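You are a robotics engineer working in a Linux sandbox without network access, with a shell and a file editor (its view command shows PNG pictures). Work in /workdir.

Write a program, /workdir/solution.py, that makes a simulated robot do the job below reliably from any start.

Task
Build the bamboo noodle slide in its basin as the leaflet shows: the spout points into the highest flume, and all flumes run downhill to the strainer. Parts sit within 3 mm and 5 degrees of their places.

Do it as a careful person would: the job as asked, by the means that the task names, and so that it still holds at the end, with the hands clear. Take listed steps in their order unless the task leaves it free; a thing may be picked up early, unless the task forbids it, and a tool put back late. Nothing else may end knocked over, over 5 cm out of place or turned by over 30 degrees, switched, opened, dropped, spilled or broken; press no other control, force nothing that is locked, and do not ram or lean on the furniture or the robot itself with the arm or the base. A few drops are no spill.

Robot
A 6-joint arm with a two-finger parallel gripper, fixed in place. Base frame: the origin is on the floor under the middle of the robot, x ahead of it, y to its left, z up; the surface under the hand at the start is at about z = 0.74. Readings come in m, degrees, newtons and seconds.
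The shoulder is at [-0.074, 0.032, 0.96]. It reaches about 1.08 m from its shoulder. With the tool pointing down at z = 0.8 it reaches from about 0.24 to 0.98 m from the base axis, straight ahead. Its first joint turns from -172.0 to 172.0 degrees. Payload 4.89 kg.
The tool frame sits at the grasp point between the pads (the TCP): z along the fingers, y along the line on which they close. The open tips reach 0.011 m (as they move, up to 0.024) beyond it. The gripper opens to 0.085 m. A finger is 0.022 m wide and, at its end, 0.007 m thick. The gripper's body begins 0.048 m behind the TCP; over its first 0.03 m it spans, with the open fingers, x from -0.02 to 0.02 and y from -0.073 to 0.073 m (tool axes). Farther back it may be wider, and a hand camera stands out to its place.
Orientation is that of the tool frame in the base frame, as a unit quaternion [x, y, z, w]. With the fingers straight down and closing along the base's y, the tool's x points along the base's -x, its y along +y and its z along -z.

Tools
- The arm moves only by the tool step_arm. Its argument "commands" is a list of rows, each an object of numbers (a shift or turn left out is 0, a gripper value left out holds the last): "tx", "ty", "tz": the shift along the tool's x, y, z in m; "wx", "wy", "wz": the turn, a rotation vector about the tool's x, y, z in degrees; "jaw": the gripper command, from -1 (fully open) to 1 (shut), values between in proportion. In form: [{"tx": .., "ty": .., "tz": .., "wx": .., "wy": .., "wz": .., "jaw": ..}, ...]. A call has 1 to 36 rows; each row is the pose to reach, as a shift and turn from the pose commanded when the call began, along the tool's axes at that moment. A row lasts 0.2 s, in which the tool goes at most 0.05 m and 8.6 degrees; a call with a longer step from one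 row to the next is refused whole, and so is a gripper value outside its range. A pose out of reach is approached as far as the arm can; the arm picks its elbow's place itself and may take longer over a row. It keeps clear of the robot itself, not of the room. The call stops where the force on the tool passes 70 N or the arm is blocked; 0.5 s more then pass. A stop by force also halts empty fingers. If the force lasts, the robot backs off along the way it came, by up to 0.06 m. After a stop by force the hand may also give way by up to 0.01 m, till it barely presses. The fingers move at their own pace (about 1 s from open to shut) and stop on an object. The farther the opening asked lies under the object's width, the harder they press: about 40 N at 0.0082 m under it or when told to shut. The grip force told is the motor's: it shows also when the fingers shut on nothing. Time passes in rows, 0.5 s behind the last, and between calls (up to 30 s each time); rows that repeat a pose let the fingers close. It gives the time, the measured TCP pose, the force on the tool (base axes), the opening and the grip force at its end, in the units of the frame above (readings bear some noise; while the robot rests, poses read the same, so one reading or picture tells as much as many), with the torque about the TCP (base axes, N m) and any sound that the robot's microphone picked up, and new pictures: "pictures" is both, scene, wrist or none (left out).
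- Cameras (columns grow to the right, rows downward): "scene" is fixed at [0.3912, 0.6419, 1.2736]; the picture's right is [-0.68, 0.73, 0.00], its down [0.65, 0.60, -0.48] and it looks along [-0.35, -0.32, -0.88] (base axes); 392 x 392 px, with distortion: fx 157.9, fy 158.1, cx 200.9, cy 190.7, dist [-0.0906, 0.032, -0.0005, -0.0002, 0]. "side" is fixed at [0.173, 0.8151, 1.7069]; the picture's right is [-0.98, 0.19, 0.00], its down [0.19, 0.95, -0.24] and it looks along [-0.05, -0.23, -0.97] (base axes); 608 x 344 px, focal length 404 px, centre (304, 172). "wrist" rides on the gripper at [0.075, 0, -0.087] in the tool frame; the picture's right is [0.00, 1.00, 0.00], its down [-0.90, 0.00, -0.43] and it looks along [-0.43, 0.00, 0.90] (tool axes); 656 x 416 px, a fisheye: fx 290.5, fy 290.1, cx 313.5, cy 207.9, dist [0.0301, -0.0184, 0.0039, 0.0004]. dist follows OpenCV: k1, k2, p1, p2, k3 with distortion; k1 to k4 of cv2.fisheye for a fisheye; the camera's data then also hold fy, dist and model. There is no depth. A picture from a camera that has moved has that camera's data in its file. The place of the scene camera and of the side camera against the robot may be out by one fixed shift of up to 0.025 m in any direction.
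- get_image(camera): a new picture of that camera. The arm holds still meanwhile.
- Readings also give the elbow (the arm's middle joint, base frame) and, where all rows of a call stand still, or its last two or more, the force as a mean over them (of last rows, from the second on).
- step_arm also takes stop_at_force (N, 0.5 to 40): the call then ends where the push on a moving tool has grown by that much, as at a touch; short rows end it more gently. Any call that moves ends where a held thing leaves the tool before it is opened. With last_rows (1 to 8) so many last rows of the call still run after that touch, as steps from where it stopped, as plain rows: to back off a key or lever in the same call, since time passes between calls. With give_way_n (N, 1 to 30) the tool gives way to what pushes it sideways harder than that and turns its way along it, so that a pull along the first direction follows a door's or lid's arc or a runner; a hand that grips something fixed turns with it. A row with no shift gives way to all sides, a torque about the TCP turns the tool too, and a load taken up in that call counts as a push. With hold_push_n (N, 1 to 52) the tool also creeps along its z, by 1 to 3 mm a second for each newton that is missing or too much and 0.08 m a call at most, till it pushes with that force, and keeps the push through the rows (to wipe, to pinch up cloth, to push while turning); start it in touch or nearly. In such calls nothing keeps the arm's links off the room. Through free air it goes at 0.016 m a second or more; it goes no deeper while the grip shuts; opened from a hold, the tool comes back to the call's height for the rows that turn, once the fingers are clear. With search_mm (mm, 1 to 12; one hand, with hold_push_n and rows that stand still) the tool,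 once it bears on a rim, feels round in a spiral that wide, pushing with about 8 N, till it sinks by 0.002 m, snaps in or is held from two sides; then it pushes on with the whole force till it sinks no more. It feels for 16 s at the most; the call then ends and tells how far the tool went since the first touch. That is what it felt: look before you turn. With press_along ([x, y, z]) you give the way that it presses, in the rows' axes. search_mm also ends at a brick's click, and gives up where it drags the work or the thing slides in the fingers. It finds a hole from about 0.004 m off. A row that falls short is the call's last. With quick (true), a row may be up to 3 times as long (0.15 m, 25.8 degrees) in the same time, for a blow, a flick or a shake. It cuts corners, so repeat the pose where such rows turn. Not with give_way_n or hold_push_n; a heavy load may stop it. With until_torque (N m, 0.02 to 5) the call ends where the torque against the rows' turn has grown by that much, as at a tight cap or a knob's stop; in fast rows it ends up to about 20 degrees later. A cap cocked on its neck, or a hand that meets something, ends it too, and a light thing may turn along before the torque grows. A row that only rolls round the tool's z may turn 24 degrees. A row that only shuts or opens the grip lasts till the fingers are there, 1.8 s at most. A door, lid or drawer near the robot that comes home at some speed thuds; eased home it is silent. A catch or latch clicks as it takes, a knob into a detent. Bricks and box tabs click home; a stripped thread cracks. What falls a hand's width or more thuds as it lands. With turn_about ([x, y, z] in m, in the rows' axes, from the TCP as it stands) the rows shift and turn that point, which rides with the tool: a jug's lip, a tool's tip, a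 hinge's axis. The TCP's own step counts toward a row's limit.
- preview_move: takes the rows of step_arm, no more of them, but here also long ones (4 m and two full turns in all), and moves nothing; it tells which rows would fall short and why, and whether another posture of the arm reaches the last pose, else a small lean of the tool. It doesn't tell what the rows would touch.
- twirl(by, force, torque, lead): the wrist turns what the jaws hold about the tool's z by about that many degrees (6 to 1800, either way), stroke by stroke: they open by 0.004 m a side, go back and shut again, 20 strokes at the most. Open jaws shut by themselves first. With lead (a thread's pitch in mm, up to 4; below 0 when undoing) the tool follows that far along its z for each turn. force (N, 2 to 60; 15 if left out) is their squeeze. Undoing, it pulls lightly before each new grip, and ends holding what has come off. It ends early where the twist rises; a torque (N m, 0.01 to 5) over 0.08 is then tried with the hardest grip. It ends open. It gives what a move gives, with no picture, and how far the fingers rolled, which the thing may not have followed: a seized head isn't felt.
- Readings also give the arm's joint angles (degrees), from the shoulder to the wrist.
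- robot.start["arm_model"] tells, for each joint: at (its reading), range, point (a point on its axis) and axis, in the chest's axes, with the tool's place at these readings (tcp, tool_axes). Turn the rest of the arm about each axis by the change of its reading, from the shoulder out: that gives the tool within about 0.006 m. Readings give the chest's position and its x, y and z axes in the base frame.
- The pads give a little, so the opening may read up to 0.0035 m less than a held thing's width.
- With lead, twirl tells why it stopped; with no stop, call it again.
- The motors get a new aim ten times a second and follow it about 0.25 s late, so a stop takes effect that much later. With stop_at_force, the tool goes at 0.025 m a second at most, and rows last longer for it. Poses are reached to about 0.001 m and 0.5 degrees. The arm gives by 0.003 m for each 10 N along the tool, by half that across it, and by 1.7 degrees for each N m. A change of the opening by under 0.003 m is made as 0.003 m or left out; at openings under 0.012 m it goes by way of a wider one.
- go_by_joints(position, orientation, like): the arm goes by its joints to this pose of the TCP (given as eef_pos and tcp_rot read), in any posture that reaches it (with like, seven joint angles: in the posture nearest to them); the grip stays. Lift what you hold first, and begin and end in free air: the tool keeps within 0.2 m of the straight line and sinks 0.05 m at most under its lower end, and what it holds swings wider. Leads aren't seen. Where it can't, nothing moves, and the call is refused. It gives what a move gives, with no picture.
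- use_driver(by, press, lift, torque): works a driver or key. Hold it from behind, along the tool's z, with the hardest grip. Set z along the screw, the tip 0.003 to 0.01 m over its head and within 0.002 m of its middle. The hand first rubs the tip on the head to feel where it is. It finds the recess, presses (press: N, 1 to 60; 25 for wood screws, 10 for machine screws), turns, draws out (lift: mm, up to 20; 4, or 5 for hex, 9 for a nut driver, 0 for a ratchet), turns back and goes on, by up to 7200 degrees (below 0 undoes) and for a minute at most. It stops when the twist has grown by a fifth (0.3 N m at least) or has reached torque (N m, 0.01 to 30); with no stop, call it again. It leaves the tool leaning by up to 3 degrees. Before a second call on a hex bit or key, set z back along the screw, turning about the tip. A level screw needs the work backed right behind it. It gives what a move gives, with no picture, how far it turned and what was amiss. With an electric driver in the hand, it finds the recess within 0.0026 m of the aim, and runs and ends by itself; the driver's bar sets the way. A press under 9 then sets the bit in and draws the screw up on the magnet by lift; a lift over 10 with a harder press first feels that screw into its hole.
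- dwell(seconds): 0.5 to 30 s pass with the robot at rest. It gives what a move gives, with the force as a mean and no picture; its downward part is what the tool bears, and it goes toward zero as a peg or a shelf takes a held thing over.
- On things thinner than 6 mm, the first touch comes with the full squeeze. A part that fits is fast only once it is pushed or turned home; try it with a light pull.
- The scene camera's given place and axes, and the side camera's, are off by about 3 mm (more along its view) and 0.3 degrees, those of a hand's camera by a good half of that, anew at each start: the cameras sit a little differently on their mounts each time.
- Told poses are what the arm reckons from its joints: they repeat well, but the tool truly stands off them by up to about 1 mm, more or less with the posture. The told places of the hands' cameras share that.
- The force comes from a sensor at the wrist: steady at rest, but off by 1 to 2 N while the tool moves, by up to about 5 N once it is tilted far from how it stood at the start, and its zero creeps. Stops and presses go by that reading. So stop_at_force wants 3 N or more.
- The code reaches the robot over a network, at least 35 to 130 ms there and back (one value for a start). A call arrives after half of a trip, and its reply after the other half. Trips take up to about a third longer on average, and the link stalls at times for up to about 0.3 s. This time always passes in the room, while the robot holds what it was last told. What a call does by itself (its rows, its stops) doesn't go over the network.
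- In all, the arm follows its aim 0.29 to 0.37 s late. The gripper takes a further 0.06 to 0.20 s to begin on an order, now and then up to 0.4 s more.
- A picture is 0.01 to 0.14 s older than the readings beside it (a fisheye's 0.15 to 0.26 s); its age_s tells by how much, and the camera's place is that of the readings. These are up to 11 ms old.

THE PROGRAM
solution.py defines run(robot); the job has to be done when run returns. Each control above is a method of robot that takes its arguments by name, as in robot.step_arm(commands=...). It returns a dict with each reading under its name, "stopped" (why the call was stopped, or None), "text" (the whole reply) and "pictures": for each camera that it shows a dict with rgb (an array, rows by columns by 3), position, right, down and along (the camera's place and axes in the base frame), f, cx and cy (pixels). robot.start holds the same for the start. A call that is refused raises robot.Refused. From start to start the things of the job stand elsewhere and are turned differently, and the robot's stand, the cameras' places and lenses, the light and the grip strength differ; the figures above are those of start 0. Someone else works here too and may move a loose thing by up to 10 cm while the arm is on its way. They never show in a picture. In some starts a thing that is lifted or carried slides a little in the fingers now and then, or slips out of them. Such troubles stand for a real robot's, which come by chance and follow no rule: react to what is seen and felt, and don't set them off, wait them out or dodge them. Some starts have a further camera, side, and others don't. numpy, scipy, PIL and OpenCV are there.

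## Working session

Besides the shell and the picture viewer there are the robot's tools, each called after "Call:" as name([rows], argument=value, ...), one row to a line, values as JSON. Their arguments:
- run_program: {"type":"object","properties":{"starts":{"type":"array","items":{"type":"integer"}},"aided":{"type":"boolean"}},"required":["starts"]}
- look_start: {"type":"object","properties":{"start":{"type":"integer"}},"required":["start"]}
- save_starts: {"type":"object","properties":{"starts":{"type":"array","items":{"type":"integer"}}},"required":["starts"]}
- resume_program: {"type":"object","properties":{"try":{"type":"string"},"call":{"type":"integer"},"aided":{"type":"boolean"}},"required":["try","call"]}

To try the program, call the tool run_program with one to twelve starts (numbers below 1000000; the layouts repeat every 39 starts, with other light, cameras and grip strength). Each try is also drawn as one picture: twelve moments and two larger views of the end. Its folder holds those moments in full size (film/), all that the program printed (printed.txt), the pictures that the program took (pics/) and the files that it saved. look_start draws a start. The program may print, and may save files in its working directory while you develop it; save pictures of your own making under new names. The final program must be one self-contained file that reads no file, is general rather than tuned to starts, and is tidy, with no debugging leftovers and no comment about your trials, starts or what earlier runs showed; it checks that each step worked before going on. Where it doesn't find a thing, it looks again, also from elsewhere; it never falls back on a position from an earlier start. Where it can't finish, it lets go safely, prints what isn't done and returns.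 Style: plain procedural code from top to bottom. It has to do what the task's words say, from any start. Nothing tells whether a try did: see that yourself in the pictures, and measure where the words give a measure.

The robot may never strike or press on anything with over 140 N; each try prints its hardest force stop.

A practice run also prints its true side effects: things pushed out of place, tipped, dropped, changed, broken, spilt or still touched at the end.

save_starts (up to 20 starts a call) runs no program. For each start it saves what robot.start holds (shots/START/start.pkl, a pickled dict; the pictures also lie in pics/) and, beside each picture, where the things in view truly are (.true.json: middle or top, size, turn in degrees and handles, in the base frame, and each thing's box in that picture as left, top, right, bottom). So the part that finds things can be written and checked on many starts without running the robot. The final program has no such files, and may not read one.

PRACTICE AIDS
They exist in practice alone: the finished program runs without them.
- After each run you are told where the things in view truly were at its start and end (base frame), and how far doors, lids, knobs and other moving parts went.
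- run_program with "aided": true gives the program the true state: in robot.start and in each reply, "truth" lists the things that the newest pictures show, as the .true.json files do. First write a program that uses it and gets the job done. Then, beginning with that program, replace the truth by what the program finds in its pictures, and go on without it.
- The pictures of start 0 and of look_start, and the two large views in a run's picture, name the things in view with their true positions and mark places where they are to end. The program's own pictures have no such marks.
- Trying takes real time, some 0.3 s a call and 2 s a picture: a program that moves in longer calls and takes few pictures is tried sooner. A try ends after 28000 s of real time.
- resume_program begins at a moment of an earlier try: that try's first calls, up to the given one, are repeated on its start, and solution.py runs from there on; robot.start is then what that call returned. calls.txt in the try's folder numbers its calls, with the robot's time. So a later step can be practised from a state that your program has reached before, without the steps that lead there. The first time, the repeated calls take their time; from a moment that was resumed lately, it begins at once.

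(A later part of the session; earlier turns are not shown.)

```bash
cd /workdir && cat src/a_model.py src/c_move.py
```

```text
"""Builds the bamboo noodle slide in its basin, in the order of the leaflet.

The wrist camera finds the parts and measures them, on the table and in the
hand.  Every move is checked against a model of the hand, the arm and the
table.  Lengths are in metres, angles in degrees.
"""
import functools

import cv2
import numpy as np
from scipy import ndimage
from scipy.spatial.transform import Rotation

# ---------------------------------------------------------------- the kit
# A part's frame has its origin in the middle of its underside and z up.
# A flume's x runs downhill, the cup's x along its spout.
POST_HEIGHT = {"short post": 0.028, "medium post": 0.070, "tall post": 0.112, "riser": 0.168}
POST_RADIUS = 0.013
PEG_HEIGHT = 0.011
FLUME_RIM = 0.0429
FLUME_SLOPE = 0.098
FLUME_FOOT = 0.040
FLUME_WALL = -0.0735  # the closed upper end
WIDTH = {**{kind: 0.026 for kind in POST_HEIGHT}, "flume": 0.042, "spout cup": 0.040, "strainer": 0.056}
ROUND = [*POST_HEIGHT, "strainer"]
BY_SIZE = ["flume", "strainer", "spout cup", "riser", "tall post", "medium post", "short post"]
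BASIN_SIZE = np.array([0.256, 0.211])
BASIN_FLOOR = 0.008
BASIN_PEGS = np.array([(78, -68), (-2, -68), (88, -26), (88, 54), (46, 62), (-34, 62), (-95, 62)]) / 1000
BASIN_RING = np.array([-0.059, -0.062])

# The leaflet's steps: part, place in the basin, height over its floor, turn.
STEPS = [
    ("strainer", BASIN_RING, 0.0, None),
    ("short post", BASIN_PEGS[0], 0.0, None),
    ("short post", BASIN_PEGS[1], 0.0, None),
    ("flume", BASIN_PEGS[0:2].mean(0), POST_HEIGHT["short post"], 180),
    ("medium post", BASIN_PEGS[2], 0.0, None),
    ("medium post", BASIN_PEGS[3], 0.0, None),
    ("flume", BASIN_PEGS[2:4].mean(0), POST_HEIGHT["medium post"], -90),
    ("tall post", BASIN_PEGS[4], 0.0, None),
    ("tall post", BASIN_PEGS[5], 0.0, None),
    ("flume", BASIN_PEGS[4:6].mean(0), POST_HEIGHT["tall post"], 0),
    ("riser", BASIN_PEGS[6], 0.0, None),
    ("spout cup", BASIN_PEGS[6], POST_HEIGHT["riser"], 0),
]

RESTS_UNDER = {1: 3, 2: 3, 4: 6, 5: 6, 7: 9, 8: 9, 10: 11}

# How a part rests when it has tipped over: turns about z, y and x.
TIPPED = {**{kind: [(0, 90, 0)] for kind in ROUND}, "flume": [(0, 0, 78), (0, 0, -78)],
          "spout cup": [(73, 90, 0), (-73, 90, 0)]}

# How far off a first guess of a pose may be, in mm along and degrees about x, y and z.
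STANDING = (10, 10, 0, 0, 0, 10)
FALLEN = (10, 10, 6, 10, 10, 10)
SEATED = (1, 1, 4, 2, 2, 4)
MOUNT = (2, 2, 2, 0.2, 0.2, 0.2)

# ---------------------------------------------------------------- the robot
OPEN = 0.085
TABLE_HEIGHT = 0.74
UPPER_ARM, FOREARM, ARM_OFFSET, WRIST_LINK, TOOL_LENGTH = 0.425, 0.392, 0.134, 0.100, 0.242
CAMERA = np.array([0.075, 0, -0.087])
MAST = np.array([-0.135, -0.185])  # from the first joint's axis
APPROACH, RELEASE = 0.016, 0.010  # how much wider than a part the fingers open
HOVER, LIFT, SIGHT, NEAR = 0.055, 0.018, 0.035, 0.016  # heights over a grasp or a place
HIGH = 0.33
NUDGES = np.array([(0, 0, 0), (0, 0, 0), (2, 0, 0), (-2, 0, 0), (0, 2, 0), (0, -2, 0)]) / 1000

# Stands for pictures: along the basin, toward the leaflet, over the table, and the hand's turn.
OVERVIEW = [(0.17, 0.04, HIGH, 0), (0.17, -0.12, HIGH, 0), (0, -0.10, HIGH, 0), (-0.17, -0.12, HIGH, 0),
            (-0.17, 0.04, HIGH, 0)]
SECOND_LOOKS = [[(x, y, 0.26, yaw) for x, y, yaw in ((-0.22, 0.05, 45), (-0.22, -0.18, 0), (0, -0.22, 0),
                                                     (0.22, -0.18, 0), (0.22, 0.05, -45), (0, 0, 0))],
                [(x, y, HIGH, yaw) for x, y, yaw in ((0.15, 0, -90), (0.15, -0.2, -90), (0, -0.1, -90),
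                                                     (0, -0.1, 90), (-0.15, -0.2, 90), (-0.15, 0, 90))]]
CLOSE_LOOKS = [(0, 0, 0.17, yaw) for yaw in (-70, 0, 90)]
UP = np.array([0.0, 0.0, 1.0])
FINGERS_DOWN = np.diag([1.0, -1.0, -1.0])


# ---------------------------------------------------------------- geometry
def turn(axis, degrees):
    return Rotation.from_rotvec(np.multiply.outer(degrees, axis), degrees=True).as_matrix()


def spin(degrees):
    return turn(UP, degrees)


def unit(v):
    return v / np.maximum(np.linalg.norm(v, axis=-1, keepdims=True), 1e-12)


def frame(p=(0, 0, 0), R=np.eye(3)):
    T = np.eye(4)
    T[:3, :3], T[:3, 3] = R, p
    return T


def shifted(T, shift):
    return frame(T[:3, 3] + shift, T[:3, :3])


def apply(T, points):
    return points @ T[:3, :3].T + T[:3, 3]


def angle_between(a, b):
    return np.degrees(np.arccos(np.clip(np.sum(unit(a) * unit(b), axis=-1), -1, 1)))


def heading(v):
    return np.degrees(np.arctan2(v[..., 1], v[..., 0]))


def wrap(degrees):
    return (degrees + 180) % 360 - 180


def plane_grid(centre, radius, pitch, z):
    steps = np.arange(-radius, radius + pitch / 2, pitch)
    x, y = np.meshgrid(centre[0] + steps, centre[1] + steps)
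    return np.dstack([x, y, np.full(x.shape, z)])


def circle(radius, z, n, centre=(0, 0)):
    a = (np.arange(n) + 0.5) * 2 * np.pi / n
    return np.stack([centre[0] + radius * np.cos(a), centre[1] + radius * np.sin(a), np.full(n, z)], 1)


# ---------------------------------------------------------------- moving
class Setback(Exception):
    """Things are not as they were thought to be."""


def tool_pose(reply):
    return frame(reply["eef_pos"], Rotation.from_quat(reply["tcp_rot"]).as_matrix())


def forget(world, part):
    world["parts"] = [other for other in world["parts"] if other is not part]


def take_in(world, reply):
    world["tool"], world["opening"] = tool_pose(reply), reply["gripper_width"]
    if world["held"]:
        world["held"]["pose"] = world["tool"] @ world["in hand"]
        if world["opening"] < world["grip"] - min(0.008, 0.6 * world["grip"]):
            lost, world["held"] = world["held"], None
            forget(world, lost)
            raise Setback(f"the {lost['kind']} slipped out of the fingers")


def send(robot, world, poses, opening=None, **options):
    """Runs through tool poses, one a row.  True where nothing stopped the arm."""
    for first in range(0, len(poses), 20):
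        rows = []
        for T in np.linalg.inv(world["tool"]) @ np.array(poses[first:first + 20]):
            values = np.r_[T[:3, 3], Rotation.from_matrix(T[:3, :3]).as_rotvec(degrees=True)]
            rows.append(dict(zip(("tx", "ty", "tz", "wx", "wy", "wz"), values.tolist())))
            if opening is not None:
                rows[-1]["jaw"] = float(np.clip(1 - 2 * opening / OPEN, -1, 1))
        try:
            reply = robot.step_arm(commands=rows, **options)
        except robot.Refused as refusal:
            raise Setback(f"a move was refused ({refusal})") from None
        take_in(world, reply)
        if reply["stopped"] or "stopped in row" in reply["text"] or "out of reach" in reply["text"]:
            return False
    return True


def glide(robot, world, goal):
    """A straight, eased move."""
    poses = between(to_state(world, world["tool"]), to_state(world, goal), 0.015, 5, ease=True)
    if not send(robot, world, [*poses, goal]):
        raise Setback("the arm was stopped")


def feel_down(robot, world, depth, force, way=UP):
    """Lowers the hand slowly.  True where it came to bear on something."""
    steps = np.linspace(0, depth, int(depth / 0.003) + 2)[1:]
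    return not send(robot, world, [shifted(world["tool"], -z * way) for z in steps], stop_at_force=force)


def rise(robot, world, height):
    glide(robot, world, shifted(world["tool"], height * UP))


def travel(robot, world, goal, opening=None):
    """Goes to a tool pose by a way that keeps the hand and its load clear.  False where there is none."""
    held = world["held"]
    load = balls(held["kind"], world["in hand"]) if held else None
    route = find_route(world, world["tool"], goal, max(world["opening"], opening or 0), obstacles(world, held), load)
    if route is None:
        return False
    poses = [T for a, b in zip(route, route[1:]) for T in between(a, b, 0.022 if held else 0.031, 5, ease=True)]
    if not send(robot, world, [*poses, goal], opening):
        raise Setback("the arm was stopped")
    return True


def set_opening(robot, world, opening):
    send(robot, world, [world["tool"]], opening)
```

```bash
cd /workdir && cat src/b_plan.py
```

```text
# ---------------------------------------------------------------- room for the hand
def tip_travel(width):
    """How far the fingertips have come forward at this opening."""
    return np.sqrt(0.0575 ** 2 - (width / 2 - 0.005) ** 2) - 0.0436


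def hand_boxes(width):
    """Middles and half sizes of boxes that cover the hand, in the tool frame."""
    e, h = tip_travel(width), width / 2
    boxes = [(-0.020, 0.020, -0.040, 0.040, -0.100, -0.048), (-0.039, 0.039, -0.028, 0.028, -0.24, -0.085),
             (-0.028, 0.028, -0.039, 0.039, -0.24, -0.085), (0.030, 0.100, -0.020, 0.020, -0.135, -0.078),
             (-0.058, -0.030, -0.025, 0.025, -0.125, -0.078)]
    for x, inner, outer, back, front in ((0.011, h, h + 0.008, e - 0.005, e + 0.011),
                                         (0.011, h, h + 0.014, e - 0.027, e - 0.005),
                                         (0.020, h, h + 0.031, -0.055, e - 0.025),
                                         (0.015, 0.030, 0.072, -0.097, -0.048)):
        boxes += [(-x, x, inner, outer, back, front), (-x, x, -outer, -inner, back, front)]
    boxes = np.array(boxes)
    return (boxes[:, 1::2] + boxes[:, ::2]) / 2, (boxes[:, 1::2] - boxes[:, ::2]) / 2


def balls(kind, T):
    """Rows of x, y, z and radius that cover a thing at the pose T."""
    if kind in POST_HEIGHT:
        rows = [(0, 0, z, POST_RADIUS) for z in np.arange(POST_HEIGHT[kind] - 0.002, 0.004, -0.007)]
    elif kind == "flume":
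        rows = [(x, y, FLUME_RIM - x * FLUME_SLOPE - z, 0.008) for x in np.linspace(-0.069, 0.069, 15)
                for y, z in ((-0.014, 0.006), (0, 0.013), (0.014, 0.006))]
        rows += [(x, 0, 0.011, 0.013) for x in (-FLUME_FOOT, FLUME_FOOT)]
    elif kind == "spout cup":
        rows = [(*p, 0.008) for z in (0.007, 0.023, 0.039) for p in circle(0.013, z, 9)]
        rows += [(x, 0, 0.030 - 0.3 * x, 0.007) for x in (0.025, 0.035, 0.044)]
    elif kind == "strainer":
        rows = [(*p, 0.008) for z in (0.007, 0.027) for p in circle(0.021, z, 14)]
    elif kind == "basin":
        rows = [(x, y, 0.017, 0.005) for x in np.linspace(-0.128, 0.128, 33) for y in (-0.107, 0.107)]
        rows += [(x, y, 0.017, 0.005) for x in (-0.129, 0.129) for y in np.linspace(-0.1, 0.1, 26)]
        rows += [(x, y, 0.014, 0.006) for x, y in BASIN_PEGS]
    elif kind == "leaflet":
        rows = [(x, 0.589 * s + 0.022, 0.808 * s - 0.016, 0.032) for x in np.linspace(-0.185, 0.185, 14)
                for s in np.linspace(0.02, 0.305, 11)]
        rows += [(0, 50.193, 0.2, 50)]  # the wall that it leans on
    else:  # the robot's stand and foot
        rows = [(x, 0.080, -0.175, 0.03) for x in np.linspace(-0.15, 0.085, 9)]
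        rows += [(0.085, y, -0.175, 0.03) for y in np.linspace(-0.2, 0.05, 9)]
        rows += [(0, 0, z, 0.08) for z in (-0.12, -0.06, 0.0)]
    rows = np.array(rows, float)
    rows[:, :3] = apply(T, rows[:, :3])
    return rows


def things_but(world, *left_out):
    """The known things, without some."""
    things = [world["basin"], world["leaflet"], *world["parts"]]
    return [thing for thing in things if thing and not any(thing is other for other in left_out)]


def obstacles(world, without=None):
    rows = [balls(thing["kind"], thing["pose"]) for thing in things_but(world, without)]
    return np.vstack([balls("stand", frame(world["shoulder"])), *rows])


def arm_posture(world, poses):
    """For tool poses: whether the arm reaches them, its first and last joint, and points on its wrist."""
    z = poses[:, :3, 2]
    wrist = poses[:, :3, 3] - TOOL_LENGTH * z - world["shoulder"]
    radius = np.maximum(np.hypot(wrist[:, 0], wrist[:, 1]), ARM_OFFSET + 1e-6)
    first = np.arctan2(wrist[:, 1], wrist[:, 0]) - np.arcsin(ARM_OFFSET / radius)
    out = np.stack([np.cos(first), np.sin(first), 0 * first], 1)
    side = np.cross(UP, out)
    link = np.cross(side, z)
    bend = np.linalg.norm(link, axis=1)
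    link = unit(link)
    last = np.degrees(np.arctan2(-np.sum(link * poses[:, :3, 1], 1), np.sum(link * poses[:, :3, 0], 1)))
    forearm_end = wrist + WRIST_LINK * link - ARM_OFFSET * side
    ahead, reach = np.sum(forearm_end * out, 1), np.linalg.norm(forearm_end, axis=1)
    cosine = (UPPER_ARM ** 2 + reach ** 2 - FOREARM ** 2) / (2 * UPPER_ARM * reach)
    elbow = UPPER_ARM * np.sin(np.arctan2(ahead, forearm_end[:, 2]) - np.arccos(np.clip(cosine, -1, 1)))
    mast_ahead, mast_side = out[:, :2] @ MAST, side[:, :2] @ MAST
    mast_gap = np.hypot(np.maximum(np.minimum(elbow, 0) - mast_ahead, 0), mast_side - np.clip(mast_side, 0, 0.14))
    good = ((reach > 0.162) & (reach < 0.806) & (ahead > 0.06) & (np.abs(last) < 168)
            & (bend > 0.35) & (mast_gap > 0.116))
    joints = np.stack([wrist, wrist + WRIST_LINK * link, forearm_end], 1) + world["shoulder"]
    return good, np.degrees(first), last, joints


def clearance(world, poses, width, things, load=None):
    """The smallest gap between the things and the hand, the wrist or the load, for each tool pose."""
    middle, half = hand_boxes(width)
    gaps = np.full(len(poses), 0.04)
    for i, (T, joints) in enumerate(zip(poses, arm_posture(world, poses)[3])):
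        local = (things[:, :3] - T[:3, 3]) @ T[:3, :3]
        near = np.all(np.abs(local - (0.02, 0, -0.1)) < np.add((0.11, 0.10, 0.16), things[:, 3:]), axis=1)
        if near.any():
            d = np.abs(local[near, None] - middle) - half
            d = np.linalg.norm(np.maximum(d, 0), axis=2) + np.minimum(d.max(2), 0) - things[near, 3:]
            gaps[i] = min(gaps[i], d.min())
        d = np.linalg.norm(things[:, None, :3] - joints, axis=2) - things[:, 3:] - 0.065
        gaps[i] = min(gaps[i], d.min(), joints[:, 2].min() - 0.065 - world["table"])
        if load is not None:
            near = np.all((local > load[:, :3].min(0) - 0.08) & (local < load[:, :3].max(0) + 0.08), axis=1)
            if near.any():
                d = np.linalg.norm(local[near, None] - load[:, :3], axis=2) - things[near, 3:] - load[:, 3]
                gaps[i] = min(gaps[i], d.min())
    return gaps


def height_over_table(world, poses, width, load=None):
    middle, half = hand_boxes(width)
    up = poses[:, 2, :3]
    low = (up @ middle.T - np.abs(up) @ half.T).min(1)
    if load is not None:
        low = np.minimum(low, (up @ load[:, :3].T - load[:, 3]).min(1))
    return poses[:, 2, 3] + low - world["table"]


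# ---------------------------------------------------------------- routes
def to_state(world, T):
    """A tool pose as position, lean and turn, with the turn in the range of the last joint."""
    back = -T[:3, 2]
    lean = unit(np.cross(UP, back)) * angle_between(UP, back)
    yaw = heading(Rotation.from_rotvec(-lean, degrees=True).apply(T[:3, 0]))
    _, first, last, _ = arm_posture(world, T[None])
    near = 180 + first[0] - last[0]
    return np.r_[T[:3, 3], lean[:2], near + wrap(yaw - near)]


def to_poses(states):
    poses = np.tile(np.eye(4), (len(states), 1, 1))
    lean = Rotation.from_rotvec(states[:, 3:6] * (1, 1, 0), degrees=True).as_matrix()
    poses[:, :3, :3], poses[:, :3, 3] = lean @ spin(states[:, 5]) @ FINGERS_DOWN, states[:, :3]
    return poses


def between(a, b, step, step_turn, ease=False):
    """Tool poses on the way from state a (left out) to state b."""
    d = b - a
    n = int(np.ceil(max(np.linalg.norm(d[:3]) / step, (np.hypot(d[3], d[4]) + abs(d[5])) / step_turn, 1)))
    t = np.arange(1, n + 1) / n
    return to_poses(a + np.outer(t * t * (3 - 2 * t) if ease else t, d))


def find_route(world, start, goal, width, things, load=None):
    """States that lead up, across and down from one tool pose to another, or None."""
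    margin = 0.015
    a, b = to_state(world, start), to_state(world, goal)
    at_ends = np.minimum(clearance(world, np.array([start, goal]), width, things, load) - 0.001, margin)
    needs = (at_ends[0], margin, at_ends[1])
    rng = np.random.default_rng(0)
    low, high = sorted((a[2], b[2]))
    heights = np.r_[np.arange(low, high, 0.02), np.arange(high, max(high + 0.01, 1.16), 0.015)]
    if load is None:  # an empty hand goes over all parts, should one have been moved
        heights = sorted(heights, key=lambda z: max(z - world["table"] - 0.23, 9 * (world["table"] + 0.23 - z)))
    for z in heights:
        checks = 0
        for k in range(25):
            via = np.array([a, b])
            via[:, 2] = np.maximum(via[:, 2], z)
            via[:, :2] += rng.normal(0, 0.005 * k, (2, 2)) * (rng.random((2, 1)) < 0.7)
            path = [a, *via, b]
            legs = {i: between(path[i], path[i + 1], 0.015, 8) for i in (1, 0, 2)
                    if np.abs(path[i + 1] - path[i]).max() > 1e-6}
            if not all(arm_posture(world, leg)[0].all() for leg in legs.values()):
                continue
            if 1 in legs and height_over_table(world, legs[1], width, load).min() < 0.010:
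                break
            if all(clearance(world, leg[part::4], width, things, load).min(initial=1) >= needs[i]
                   for part in range(4) for i, leg in legs.items()):
                return [a] + [path[i + 1] for i in sorted(legs)]
            checks += 1
            if k == 0 or checks == 3:
                break
    return None


# ---------------------------------------------------------------- grasps and plans
@functools.cache
def grasps(kind, tipped, laid_down):
    """Tool poses in the frame of a part, the width that they grip, and how awkward each is.

    A part that has tipped over is taken with the fingertips and at a slant, so that the hand can stand it up.
    A flume is then held by its end wall, or by a foot if it is only to be laid down elsewhere.
    """
    around, leans, rolls, shifts = range(0, 360, 10), (0, 12, -12, 24, -24), (0,), [(0, 0)]
    width, bite = WIDTH[kind], 0.019  # the fingertips reach that far past the spot
    if tipped:
        leans, bite = (40, -40, 50, -50, 60, -60, 70, -70, 85, -85), 0.010
        if kind in POST_HEIGHT:
            spot, bite = frame((POST_HEIGHT[kind] - 0.012) * UP), 0.003
            shifts += [(0, -z) for z in (0.02, 0.045, 0.07) if z < POST_HEIGHT[kind] - 0.03]
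        elif kind == "flume" and laid_down:
            spot, bite = frame((-FLUME_FOOT, 0, 0.011)), 0.004
            around, leans, width = (90, -90), (78, -78, 90, -90), 0.024
        elif kind == "flume":
            spot = frame(FLUME_RIM * UP, turn((0, 1, 0), np.degrees(FLUME_SLOPE))) @ frame((FLUME_WALL, 0, 0))
            around, leans, width = (90, -90), (20, -20, 28, -28, 36, -36), 0.004
        else:
            spot = frame((0.027 if kind == "strainer" else 0.043) * UP)
    elif kind in POST_HEIGHT:
        spot, leans = frame(max(POST_HEIGHT[kind] - 0.014, 0.025) * UP), leans + (36, -36)
        shifts += [(0, 0.008)] if kind != "short post" else []
    elif kind == "flume":
        spot, around, rolls = frame((FLUME_RIM + 0.003) * UP), (0, 180), (0, 8, -8, 16, -16)
        shifts += [(x, -x * FLUME_SLOPE) for x in (0.015, -0.015, 0.03, -0.03)]
    elif kind == "spout cup":
        spot, around = frame(0.038 * UP), (0, 180, 20, -20, 160, -160, 40, -40, 140, -140)
    else:
        spot = frame(0.032 * UP)
    yaw, lean, roll, x, z = np.array([(y, l, r, *s) for y in around for l in leans for r in rolls for s in shifts]).T
    holds = np.tile(np.eye(4), (len(yaw), 1, 1))
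    holds[:, :3, :3] = spin(yaw) @ turn((0, 1, 0), lean) @ turn((1, 0, 0), roll) @ FINGERS_DOWN
    holds[:, :3, 3] = np.stack([x, 0 * x, z], 1) - (tip_travel(width) + 0.011 - bite) * holds[:, :3, 2]
    spout_hidden = (kind == "spout cup") * (np.abs(wrap(yaw)) > 90)
    return spot @ holds, width, 0.15 * np.abs(lean) + 0.5 * np.abs(roll) + 150 * np.hypot(x, z) + 4 * spout_hidden


def step_pose(world, step):
    _, xy, z, yaw = STEPS[step]
    return world["basin"]["pose"] @ frame((*xy, BASIN_FLOOR + z), spin(yaw or 0))


def alike(kind, pose):
    """The poses in which an upright part looks the same as in this one."""
    return np.array([pose @ frame(R=spin(yaw)) for yaw in (range(0, 360, 15) if kind in ROUND else [0])])


def room_above(world, poses, width, things, way=UP):
    """The smallest gap on the straight way down to each tool pose; negative where the arm can't go."""
    gaps = np.full(len(poses), 0.04)
    for height in (0, HOVER, HOVER / 2):
        live = np.flatnonzero(gaps > 0)
        raised = poses.copy()
        raised[:, :3, 3] += height * way
        raised = raised[live]
        good = arm_posture(world, raised)[0] & (height_over_table(world, raised, width) > 0.003)
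        gaps[live[~good]] = -1
        gaps[live[good]] = np.minimum(gaps[live[good]], clearance(world, raised[good], width, things))
    return gaps


def sight(tool, target, things):
    """From 0 to 1: how well the things keep out of the camera's line of sight to a point."""
    line = np.linspace(target, apply(tool, CAMERA), 16)[3:]
    return np.clip(gap_between(np.c_[line, np.zeros(len(line))], things) / 0.012, 0, 1)


def best_goal(world, goals, hold, width, things, tool):
    """The goal with most room, the best sight and the least turn from a tool pose, and its merit; or None."""
    places = goals @ hold
    room = room_above(world, places, width + RELEASE, things)
    merits = 1000 * np.minimum(room, 0.008)
    merits -= 0.01 * np.abs(arm_posture(world, places)[2] - arm_posture(world, tool[None])[2])
    merits[room <= 0.002] = -np.inf
    for i in np.flatnonzero(room > 0.002):
        merits[i] += 3 * sight(shifted(places[i], NEAR * UP), goals[i, :3, 3] + NEAR * UP, things)
    return (goals[np.argmax(merits)], merits.max()) if room.max() > 0.002 else None


def is_tipped(pose):
    return pose[2, 2] < 0.7


def plan_transfer(world, part, goals):
    """The best way to hold a part so as to take it and set it down at one of the goals, or None."""
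    things = obstacles(world, part)
    tipped = is_tipped(part["pose"])
    holds, width, awkward = grasps(part["kind"], tipped, is_tipped(goals[0]))
    picks = part["pose"] @ holds
    ways = -picks[:, :3, 2] if tipped else np.tile(UP, (len(picks), 1))
    gaps = room_above(world, picks, width + APPROACH, things, ways)
    merits = 1000 * np.minimum(gaps, 0.010) - awkward - 0.005 * np.abs(arm_posture(world, picks)[2])
    merits -= 100 * tipped * np.abs(picks[:, 2, 1])  # the fingers should close level
    for tried in part.get("tried", []):  # another side is worth a try where one has failed
        merits -= 5 * (np.sum(picks[:, :3, :3] * tried[:3, :3], (1, 2)) > 2.7)
    for i in np.flatnonzero(gaps > 0.002):
        merits[i] += sum(2 * sight(shifted(picks[i], z * ways[i]), picks[i, :3, 3], things) for z in (0, HOVER))
    plans = []
    for i in [i for i in np.argsort(-merits) if gaps[i] > 0.002]:
        best = best_goal(world, goals, holds[i], width, things, picks[i])
        if best:
            plans.append({"part": part, "hold": holds[i], "way": ways[i], "width": width, "goals": goals,
                          "goal": best[0], "merit": merits[i] + best[1]})
        if len(plans) == 30:
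            break
    for plan in sorted(plans, key=lambda plan: -plan["merit"]):
        pick, place = part["pose"] @ plan["hold"], plan["goal"] @ plan["hold"]
        load = balls(part["kind"], np.linalg.inv(plan["hold"]))
        hover = shifted(pick, HOVER * plan["way"])
        if (find_route(world, shifted(pick, LIFT * UP), shifted(place, SIGHT * UP), width, things, load)
                and find_route(world, world["tool"], hover, width + APPROACH, obstacles(world))):
            return plan
    return None


def gap_between(a, b):
    """The smallest gap between two sets of balls."""
    return (np.linalg.norm(a[:, None, :3] - b[:, :3], axis=2) - a[:, 3:] - b[:, 3]).min()


def off_basin(world, pose):
    """How far outside the basin's walls a pose lies."""
    return np.max(np.abs(np.linalg.inv(world["basin"]["pose"]) @ pose)[:2, 3] - BASIN_SIZE / 2)


def plan_step(world, step):
    """The best plan that brings a loose part straight to the place of a step, or None."""
    kind, pose = STEPS[step][0], step_pose(world, step)
    space = np.vstack([balls(kind, shifted(pose, z * UP)) for z in (0, SIGHT / 2, SIGHT)])
    loose = [part for part in world["parts"] if part["step"] is None]
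    in_the_way = [part for part in loose if gap_between(space, balls(part["kind"], part["pose"])) < 0.002]
    plans = [plan_transfer(world, part, alike(kind, pose)) for part in loose
             if part["kind"] == kind and all(other is part for other in in_the_way)]
    plans = [{**plan, "step": step} for plan in plans if plan]
    urgency = 200 if kind == "flume" else 20  # what lies next to the basin gets hemmed in as the slide grows
    return max(plans, key=lambda plan: plan["merit"] - urgency * off_basin(world, plan["part"]["pose"]), default=None)


def in_kit_area(world, points):
    return all(cv2.pointPolygonTest(world["kit area"], point, False) > 0 for point in points[:, :2].tolist())


def free_places(world, part, tilt=np.eye(3)):
    """Poses for a part on the table, where the kit lay; those with most room around come first."""
    rest = frame(-(shape(part["kind"])["quads"] @ tilt[2]).min() * UP, tilt)
    things = obstacles(world, part)
    things = things[things[:, 2] - things[:, 3] < world["table"] + 0.2]
    ranked = []
    for cell in plane_grid(world["basin"]["pose"][:3, 3], 0.36, 0.03, world["table"]).reshape(-1, 3):
        if off_basin(world, frame(cell)) < 0.025:
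            continue
        for yaw in [0] if part["kind"] in ROUND and not is_tipped(rest) else range(0, 360, 30):
            pose = frame(cell, spin(yaw)) @ rest
            space = balls(part["kind"], pose)
            if in_kit_area(world, space[::3]):
                ranked.append((min(gap_between(space[::2], things), 0.05)
                               - 0.05 * np.linalg.norm(cell - part["pose"][:3, 3]), pose))
    return [pose for merit, pose in sorted(ranked, key=lambda entry: -entry[0]) if merit > 0]


def covered(world, part):
    """Whether another part sits on this one."""
    return part["step"] is not None and any(other["step"] == RESTS_UNDER.get(part["step"], -1) for other in world["parts"])


def plan_detour(world, step):
    """A plan to set a part aside, the step's own or one in its way, after which the step can be done; or None."""
    kind = STEPS[step][0]
    wanted = [part for part in world["parts"] if part["kind"] == kind and part["step"] is None]
    spots = [part["pose"][:3, 3] for part in wanted] + [step_pose(world, step)[:3, 3]]
    movable = [part for part in world["parts"] if not covered(world, part)]
    movable.sort(key=lambda part: (part["step"] is not None, np.linalg.norm(spots - part["pose"][:3, 3], axis=1).min()))
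    for part in movable:
        others = [other for other in world["parts"] if other is not part]
        if not any(part is other for other in wanted) and not plan_step({**world, "parts": others}, step):
            continue
        places = free_places(world, part)[:30]
        if is_tipped(part["pose"]):
            places += free_places(world, part, part["pose"][:3, :3])[:600:5]
        for pose in places:
            plan = plan_transfer(world, part, alike(part["kind"], pose))
            if plan and plan_step({**world, "parts": others + [{**part, "pose": pose, "step": None}]}, step):
                return {**plan, "step": None}
    return None


def plan_clearing(world, step):
    """A plan to stand a fallen part of a step up anywhere, or else to take a loose part away from it; or None."""
    loose = [part for part in world["parts"] if part["step"] is None]
    for wanted in [part for part in loose if part["kind"] == STEPS[step][0]]:
        space = balls(wanted["kind"], wanted["pose"])
        gaps = [gap_between(space, balls(part["kind"], part["pose"])) for part in loose]
        for gap, part in sorted(zip(gaps, loose), key=lambda entry: entry[0]):
            if part is wanted:
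                places = free_places(world, part)[::5] if is_tipped(part["pose"]) else []
            else:
                places = [pose for pose in (free_places(world, part) if gap < 0.09 else [])
                          if gap_between(space, balls(part["kind"], pose)) > 0.11]
            for pose in places[:20]:
                plan = plan_transfer(world, part, alike(part["kind"], pose))
                if plan:
                    return {**plan, "step": None}
    return None


def plan_drag(world, step):
    """A fallen post of a step, and two tool poses between which it can be drawn lengthwise into the open; or None."""
    kind, ways = STEPS[step][0], []
    for part in world["parts"]:
        if part["kind"] == kind and kind in POST_HEIGHT and is_tipped(part["pose"]):
            things = obstacles(world, part)
            for length in np.arange(-0.16, 0.17, 0.02):
                shifts = np.linspace(0, length * part["pose"][:3, 2] * (1, 1, 0), 9)
                spaces = [balls(kind, shifted(part["pose"], shift)) for shift in shifts]
                gaps = [gap_between(space, things) for space in spaces]
                if (min(gaps) > min(gaps[0], 0) - 0.005 and gaps[-1] > gaps[0] + 0.005
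                        and in_kit_area(world, spaces[-1].mean(0, keepdims=True))):
                    ways.append((gaps[-1], part, shifts, things))
    for _, part, shifts, things in sorted(ways, key=lambda way: -way[0]):
        for lean in (0, 12, 24):
            holds = []
            for share, yaw, toward in np.ndindex(3, 12, 8 if lean else 1):
                R = turn(spin(45 * toward)[:, 0], lean) @ spin(30 * yaw) @ FINGERS_DOWN
                tips = apply(part["pose"], (0.25 + 0.25 * share) * POST_HEIGHT[kind] * UP) + POST_RADIUS * UP
                holds.append([frame(tips + shift - (tip_travel(0) + 0.011) * R[:, 2], R) for shift in shifts])
            room = [room_above(world, np.array(poses), 0, things).min() for poses in holds]
            if max(room) > 0.003:
                return part, *holds[np.argmax(room)][::len(shifts) - 1]
    return None
```

```bash
cd /workdir && cat src/g_job.py
```

```text
# ---------------------------------------------------------------- looking
def look(robot, world):
    reply = robot.step_arm(commands=[{"tx": 0.0}], pictures="wrist")
    take_in(world, reply)
    return make_view(reply, world["mount"])


def look_from(robot, world, site, stands):
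    """Pictures from some stands, given as x, y, z and the hand's turn in a frame; or from as near them as can be."""
    views = []
    for x, y, z, yaw in stands:
        for share, more in [(share, more) for share in (1, 0.75, 0.5, 0) for more in (0, 25, -25)]:
            goal = site @ frame((x * share, y * share, z), spin(yaw + more - 90) @ FINGERS_DOWN)
            if clearance(world, goal[None], OPEN, obstacles(world))[0] > 0.02 and travel(robot, world, goal, OPEN):
                views.append(look(robot, world))
                break
    return views


def work_site(world):
    """The basin's frame, turned so that y points to the leaflet."""
    pose = world["basin"]["pose"]
    behind = world["leaflet"] and pose[:3, 1] @ world["leaflet"]["pose"][:3, 1] < 0
    return pose @ frame(R=spin(180 if behind else 0))


def on_table(world, part):
    return part["pose"][2, 2] > 0.999 and abs(part["pose"][2, 3] - world["table"]) < 0.003


def refit(world, views, part, spread, reaches=(7, 5, 3, 2), axes=None):
    """Fits a part anew near where it is thought to be.  False, and no change, where it doesn't show there.

    Edges pull it in from nearby only.  The second try reaches farther than the first, and as long as the fit
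    is not a good one, it starts over from farther off.
    """
    others = things_but(world, part)
    axes = part["pose"] if axes is None else axes
    spread = np.array([*spread[:5], 0 if part["kind"] in ROUND else spread[5]])
    rng = np.random.default_rng(0)
    best, (pixels, coloured, outlined) = part, (0, 0, 0)
    for tries in range(20):
        leaps = rng.normal(0, spread * (1, 1, 1, 2.5, 2.5, 2.5), (4, 6)) * (rng.random((4, 6)) < 0.6)
        trials = [{**part, "pose": axes @ motion(leap) @ np.linalg.inv(axes) @ best["pose"]} for leap in leaps]
        scores = [n * (share - 0.5) * (1 + found) for n, share, found in
                  (judge(views[:2], trial, others) for trial in trials if tries > 1)]
        trial = trials[np.argmax(scores)] if scores else dict(part)
        trial["doubt"] = fit(views, [trial], others, spread, reaches if tries else reaches[-3:], axes)[1]
        verdict = judge(views, trial, others)
        if not tries or verdict[0] > 0.6 * pixels and verdict[1] * verdict[2] > coloured * outlined + 0.02:
            best, (pixels, coloured, outlined) = trial, verdict
        if tries and coloured * outlined > 0.81 - 0.01 * tries:
            break
    shows = pixels > 100 and coloured > 0.45 and outlined > 0.45
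    if shows:
        part.update(best, rating=coloured * outlined)
    return shows


def rated(world, views, kind, pose):
    """A part of this kind near a pose, if the pictures show one there; else None."""
    part = {"kind": kind, "pose": pose, "step": None}
    return part if refit(world, views, part, SEATED) else None


def refit_loose(world, views, part):
    return refit(world, views, part, STANDING if on_table(world, part) else FALLEN)


def refit_slide(world, views, spread=(1.5, 1.5, 0, 0, 0, 0.5), reaches=(3, 2, 2), mount_spread=(0,) * 6):
    """Fits the basin and all that is built in it as one, and the camera's mount if that is given a spread."""
    group = [world["basin"]] + [part for part in world["parts"] if part["step"] is not None]
    world["mount"] = world["mount"] @ fit(views, group, things_but(world, *group), spread, reaches, None, mount_spread)[0]
    return judge(views, world["basin"], things_but(world, world["basin"]))


def is_gone(world, view, part):
    pixels, coloured, _ = judge([view], part, things_but(world, part))
    return pixels > 500 and coloured < 0.3


def check_parts(world, view):
    """A part that is gone from its place may stand anywhere, also in the arm's way."""
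    for part in world["parts"]:
        if is_gone(world, view, part):
            raise Setback(f"the {part['kind']} is gone from its place")


def is_seated(world, part, step):
    off = np.linalg.inv(step_pose(world, step)) @ part["pose"]
    turned = 0 if part["kind"] in ROUND else abs(heading(off[:3, 0]))
    return np.linalg.norm(off[:3, 3]) < 0.0027 and angle_between(off[:3, 2], UP) < 3 and turned < 3.5


def book_in(world, part, step):
    """Counts a part as built in if it sits at the place of a step."""
    part["step"] = step if is_seated(world, part, step) else None
    if part["step"] is not None:
        part["pose"] = step_pose(world, step)
    return part["step"] is not None


def open_steps(world):
    return [step for step in range(len(STEPS)) if all(part["step"] != step for part in world["parts"])]


def missing(world):
    return [kind for kind in BY_SIZE for _ in range(sum(step[0] == kind for step in STEPS)
                                                    - sum(part["kind"] == kind for part in world["parts"]))]


def locate_basin(robot, world):
    """Looks down from high up, first where the scene camera sees the kit, until the basin shows."""
    if world["tool"][2, 3] < world["table"] + HIGH:
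        rise(robot, world, world["table"] + HIGH - world["tool"][2, 3])
    spots = [world["tool"][:3, 3]]
    hint = where_posts_show(robot.start["pictures"]["scene"], world["table"])
    if hint is not None:
        spots = [hint, (hint + spots[0]) / 2] + spots
    yaw = heading(world["tool"][:3, 0]) + 90
    for spot in spots:
        for more in (0, 90, -90, 180):
            views = look_from(robot, world, frame((*spot[:2], world["table"])), [(0, 0, HIGH, yaw + more)])
            world["basin"] = find_basin(views, world["table"])
            if world["basin"]:
                return
    raise Setback("the basin was not found")


def locate_leaflet(robot, world):
    site = world["basin"]["pose"]
    if (heading(site[:3, 0]) - heading(world["tool"][:3, 0])) % 360 > 180:
        site = site @ frame(R=spin(180))
    for yaws in ((0, 180), (90, -90), (30, 150)):
        views = look_from(robot, world, site, [(0, 0, HIGH, yaw) for yaw in yaws])
        refit_slide(world, views, (8, 8, 0, 0, 0, 3), (6, 4, 3, 2), MOUNT)
        world["leaflet"] = find_leaflet(views, world["basin"]) if views else None
        if world["leaflet"]:
            return


def find_missing(world, views):
    """Searches the pictures for the parts that are not accounted for: standing, tipped over or at their steps."""
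    for kind in missing(world):
        finds = [search(world, views, kind, (0, 0, 0))]
        steps = [step for step in open_steps(world) if STEPS[step][0] == kind]
        if world["kit area"] is not None:
            finds += [search(world, views, kind, tilt) for tilt in TIPPED[kind]]
            finds += [rated(world, views, kind, step_pose(world, step)) for step in steps]
        part = max(filter(None, finds), key=lambda part: part["rating"] + 0.1 * part["pose"][2, 2], default=None)
        if part:
            world["parts"].append(part)
            any(book_in(world, part, step) for step in steps)


def survey(robot, world):
    """Looks the table over, checks what is known and finds what is missing.  Returns the pictures."""
    views = look_from(robot, world, work_site(world), OVERVIEW)
    if refit_slide(world, views, (3, 3, 0, 0, 0, 1), (5, 3, 2))[2] < 0.35:
        world["basin"] = find_basin(views, world["table"]) or world["basin"]
    for part in sorted(world["parts"], key=lambda part: -part["pose"][2, 3]):
        if covered(world, part):
            continue
        if not (refit_loose(world, views, part) if part["step"] is None else refit(world, views, part, SEATED)):
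            forget(world, part)
        elif part["step"] is not None:
            book_in(world, part, part["step"])
    find_missing(world, views)
    for stands in SECOND_LOOKS:
        if missing(world):
            more = look_from(robot, world, work_site(world), stands)
            find_missing(world, more)
            views += more
    return views


def calibrate(robot, world, views):
    """Seen from close by with the hand turned three ways, the basin tells how the camera sits on its mount."""
    views = views + look_from(robot, world, work_site(world), CLOSE_LOOKS)
    refit_slide(world, views, (5, 5, 0, 0, 0, 2), (5, 3, 2, 2), MOUNT)
    for part in world["parts"]:
        refit_loose(world, views, part)
    footprints = [balls(thing["kind"], thing["pose"])[:, :2] for thing in things_but(world, world["leaflet"])]
    world["kit area"] = cv2.convexHull(np.vstack(footprints).astype(np.float32))


# ---------------------------------------------------------------- taking and setting down
def take(robot, world, plan):
    """Grips the part of a plan and lifts it.  False where it stands elsewhere, so that a new plan is needed."""
    part, hold, way = plan["part"], plan["hold"], plan["way"]
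    planned = part["pose"]
    if not travel(robot, world, shifted(planned @ hold, HOVER * way), plan["width"] + APPROACH):
        raise Setback(f"there is no way to the {part['kind']}")
    view = look(robot, world)
    part["tried"] = [*part.get("tried", []), world["tool"]]
    refit_loose(world, [view], part)
    check_parts(world, view)
    if np.abs(balls(part["kind"], part["pose"]) - balls(part["kind"], planned)).max() > 0.005:
        part["tried"] = []
        return False
    hover = shifted(part["pose"] @ hold, HOVER * way)
    glide(robot, world, hover)
    if not feel_down(robot, world, HOVER, 5, way):
        view = look(robot, world)
        refit_loose(world, [view], part)
        if np.linalg.norm((part["pose"] @ hold - world["tool"])[:3, 3]) < 0.004 and not is_gone(world, view, part):
            in_hand = np.linalg.inv(world["tool"]) @ part["pose"]
            set_opening(robot, world, 0)
            if abs(world["opening"] - plan["width"]) < 0.003:
                world.update({"held": part, "in hand": in_hand, "grip": world["opening"], "origin": part["pose"]})
                part["step"] = None
                rise(robot, world, LIFT)
                return True
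            set_opening(robot, world, plan["width"] + APPROACH)
    glide(robot, world, hover)
    raise Setback(f"the fingers did not get round the {part['kind']}")


def measure(robot, world):
    """Finds how the held part sits in the fingers, and where the basin is, in one picture."""
    part, view = world["held"], look(robot, world)
    closing, axis = world["tool"][:3, 1], part["pose"][:3, 2]
    axis = unit(axis - closing * (axis @ closing))
    pads = apply(world["tool"], (tip_travel(world["grip"]) - 0.008) * UP)
    axes = frame(pads, np.column_stack([np.cross(closing, axis), closing, axis]))
    spread = (3, 1, 5, 3, 4, 1) if part["kind"] == "flume" else (3, 1, 8, 0.5, 4, 8)
    if refit(world, [view], part, spread, (12, 8, 5, 3, 2), axes) and part["doubt"][4] < 0.9:
        world["in hand"] = np.linalg.inv(world["tool"]) @ part["pose"]
    part["pose"] = world["tool"] @ world["in hand"]
    refit_slide(world, [view])


def over(world, goal, height):
    """The tool pose that has the held part straight over a goal, which is given in the basin's frame."""
    return shifted(world["basin"]["pose"] @ goal @ np.linalg.inv(world["in hand"]), height * UP)


def carry(robot, world, goals):
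    """Brings the held part over one of the goals, and returns that one in the basin's frame; or None."""
    goals = np.linalg.inv(world["basin"]["pose"]) @ goals
    for tries in range(4):
        best = best_goal(world, world["basin"]["pose"] @ goals, np.linalg.inv(world["in hand"]), world["grip"],
                         obstacles(world, world["held"]), world["tool"])
        if best is None:
            return None
        goal = np.linalg.inv(world["basin"]["pose"]) @ best[0]
        off = np.linalg.inv(over(world, goal, SIGHT)) @ world["tool"]
        if tries and np.linalg.norm(off[:3, 3]) < 0.006 and np.trace(off[:3, :3]) > 2.997:
            return goal
        if not travel(robot, world, over(world, goal, SIGHT)):
            return None
        measure(robot, world)
    return None


def height_over(world, goal):
    return (world["tool"] - over(world, goal, 0))[2, 3]


def seat(robot, world, goal):
    """Lowers the held part onto its goal and presses it home.  Where it lands on a peg's top, it tries beside.

    A flume is pressed harder only once it is well on its pegs, as it would else roll out of the fingers.
    """
    on_pegs = 0.006 if world["held"]["kind"] == "flume" else NEAR
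    for nudge in NUDGES:
        glide(robot, world, over(world, goal, NEAR))
        measure(robot, world)
        glide(robot, world, shifted(over(world, goal, NEAR), nudge))
        if feel_down(robot, world, NEAR + 0.008, 8) and 0.0015 < height_over(world, goal) < on_pegs:
            feel_down(robot, world, 0.015, 12)
        measure(robot, world)
        if abs(height_over(world, goal)) < 0.003:
            return True
        rise(robot, world, max(NEAR - height_over(world, goal), 0.005))
        if world["opening"] < world["grip"] - 0.001:  # it has begun to roll and needs a new grip
            break
    return False


def aim_spout(robot, world, goal):
    """A press may roll the cup between the pads: turns it back on its peg."""
    cup = world["held"]["pose"]
    off = heading(cup[:3, 0]) - heading((world["basin"]["pose"] @ goal)[:3, 0])
    if abs(wrap(off)) > 1:
        glide(robot, world, cup @ frame(R=spin(-off)) @ np.linalg.inv(world["in hand"]))


def let_go(robot, world):
    world["held"] = None
    set_opening(robot, world, world["grip"] + RELEASE)
    rise(robot, world, HOVER)


def put_back(robot, world):
    """Sets the held part down where it came from or on a free place; failing that, lowers it where it is."""
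    part = world["held"]
    for goals in [world["origin"][None]] + [alike(part["kind"], pose) for pose in free_places(world, part)[:8]]:
        goal = carry(robot, world, goals)
        if goal is not None:
            glide(robot, world, over(world, goal, SIGHT))
            break
    feel_down(robot, world, world["tool"][2, 3] - world["table"], 5)
    let_go(robot, world)


def transfer(robot, world, plan):
    """Carries out a plan, and checks in a picture that the part ends where it should."""
    part, step = plan["part"], plan["step"]
    if not take(robot, world, plan):
        return
    goal = carry(robot, world, plan["goals"])
    if goal is None or not seat(robot, world, goal):
        raise Setback(f"the {part['kind']} could not be set in its place")
    if part["kind"] == "spout cup" and step is not None:
        aim_spout(robot, world, goal)
    let_go(robot, world)
    part["pose"] = world["basin"]["pose"] @ goal
    view = look(robot, world)
    refit_slide(world, [view])
    if not (refit_loose(world, [view], part) if step is None else refit(world, [view], part, SEATED)):
        raise Setback(f"the {part['kind']} did not stay where it was put")
    if step is not None and not book_in(world, part, step):
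        part["step"] = step
        raise Setback(f"the {part['kind']} may not sit right")
    check_parts(world, view)


def drag(robot, world, part, start, goal):
    """Lays the shut fingertips on a fallen post and draws it along."""
    if not travel(robot, world, shifted(start, HOVER * UP), 0):
        raise Setback(f"there is no way to the {part['kind']}")
    check_parts(world, look(robot, world))
    if feel_down(robot, world, HOVER + 0.005, 4):
        shift = (goal - start)[:3, 3]
        send(robot, world, [shifted(world["tool"], share * shift) for share in np.linspace(0, 1, 20)], hold_push_n=5)
        part["pose"] = shifted(part["pose"], shift)
    rise(robot, world, HOVER)
    world["unsure"] = True


# ---------------------------------------------------------------- the job
def work(robot, world):
    """Does what is due next.  True once all steps are done and a last look has borne that out."""
    if world["held"]:
        put_back(robot, world)
    if world["basin"] is None:
        locate_basin(robot, world)
        locate_leaflet(robot, world)
    if world["unsure"] or not open_steps(world):
        views = survey(robot, world)
        if world["kit area"] is None:
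            calibrate(robot, world, views)
        world["unsure"] = False
        if not open_steps(world):
            return True
    step = open_steps(world)[0]
    plan = plan_step(world, step) or plan_detour(world, step) or plan_clearing(world, step)
    if plan:
        transfer(robot, world, plan)
    elif plan := plan_drag(world, step):
        drag(robot, world, *plan)
    else:
        raise Setback(f"no {STEPS[step][0]} can be brought to its place")
    return False


def withdraw(robot, world):
    """Leaves the hand empty, open and well above the table."""
    if world["held"]:
        put_back(robot, world)
    if world["basin"]:
        look_from(robot, world, work_site(world), [(0, -0.1, HIGH, 0)])


def run(robot):
    start = robot.start
    world = {"table": TABLE_HEIGHT, "shoulder": np.add(start["chest position"], start["arm_model"]["point"][0]),
             "mount": np.eye(4), "basin": None, "leaflet": None, "kit area": None, "parts": [], "held": None,
             "unsure": True}
    take_in(world, start)
    in_a_row = 0
    for _ in range(5 * len(STEPS)):
        try:
            if work(robot, world):
                break
            in_a_row = 0
        except Setback as setback:
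            print(f"Setback: {setback}.")
            world["unsure"] = True
            in_a_row += 1
            if in_a_row == 6:
                break
    for _ in range(2):
        try:
            withdraw(robot, world)
            break
        except Setback as setback:
            print(f"Setback: {setback}.")
    if open_steps(world):
        print("Not done:", ", ".join(f"step {step + 1} ({STEPS[step][0]})" for step in open_steps(world)))
```

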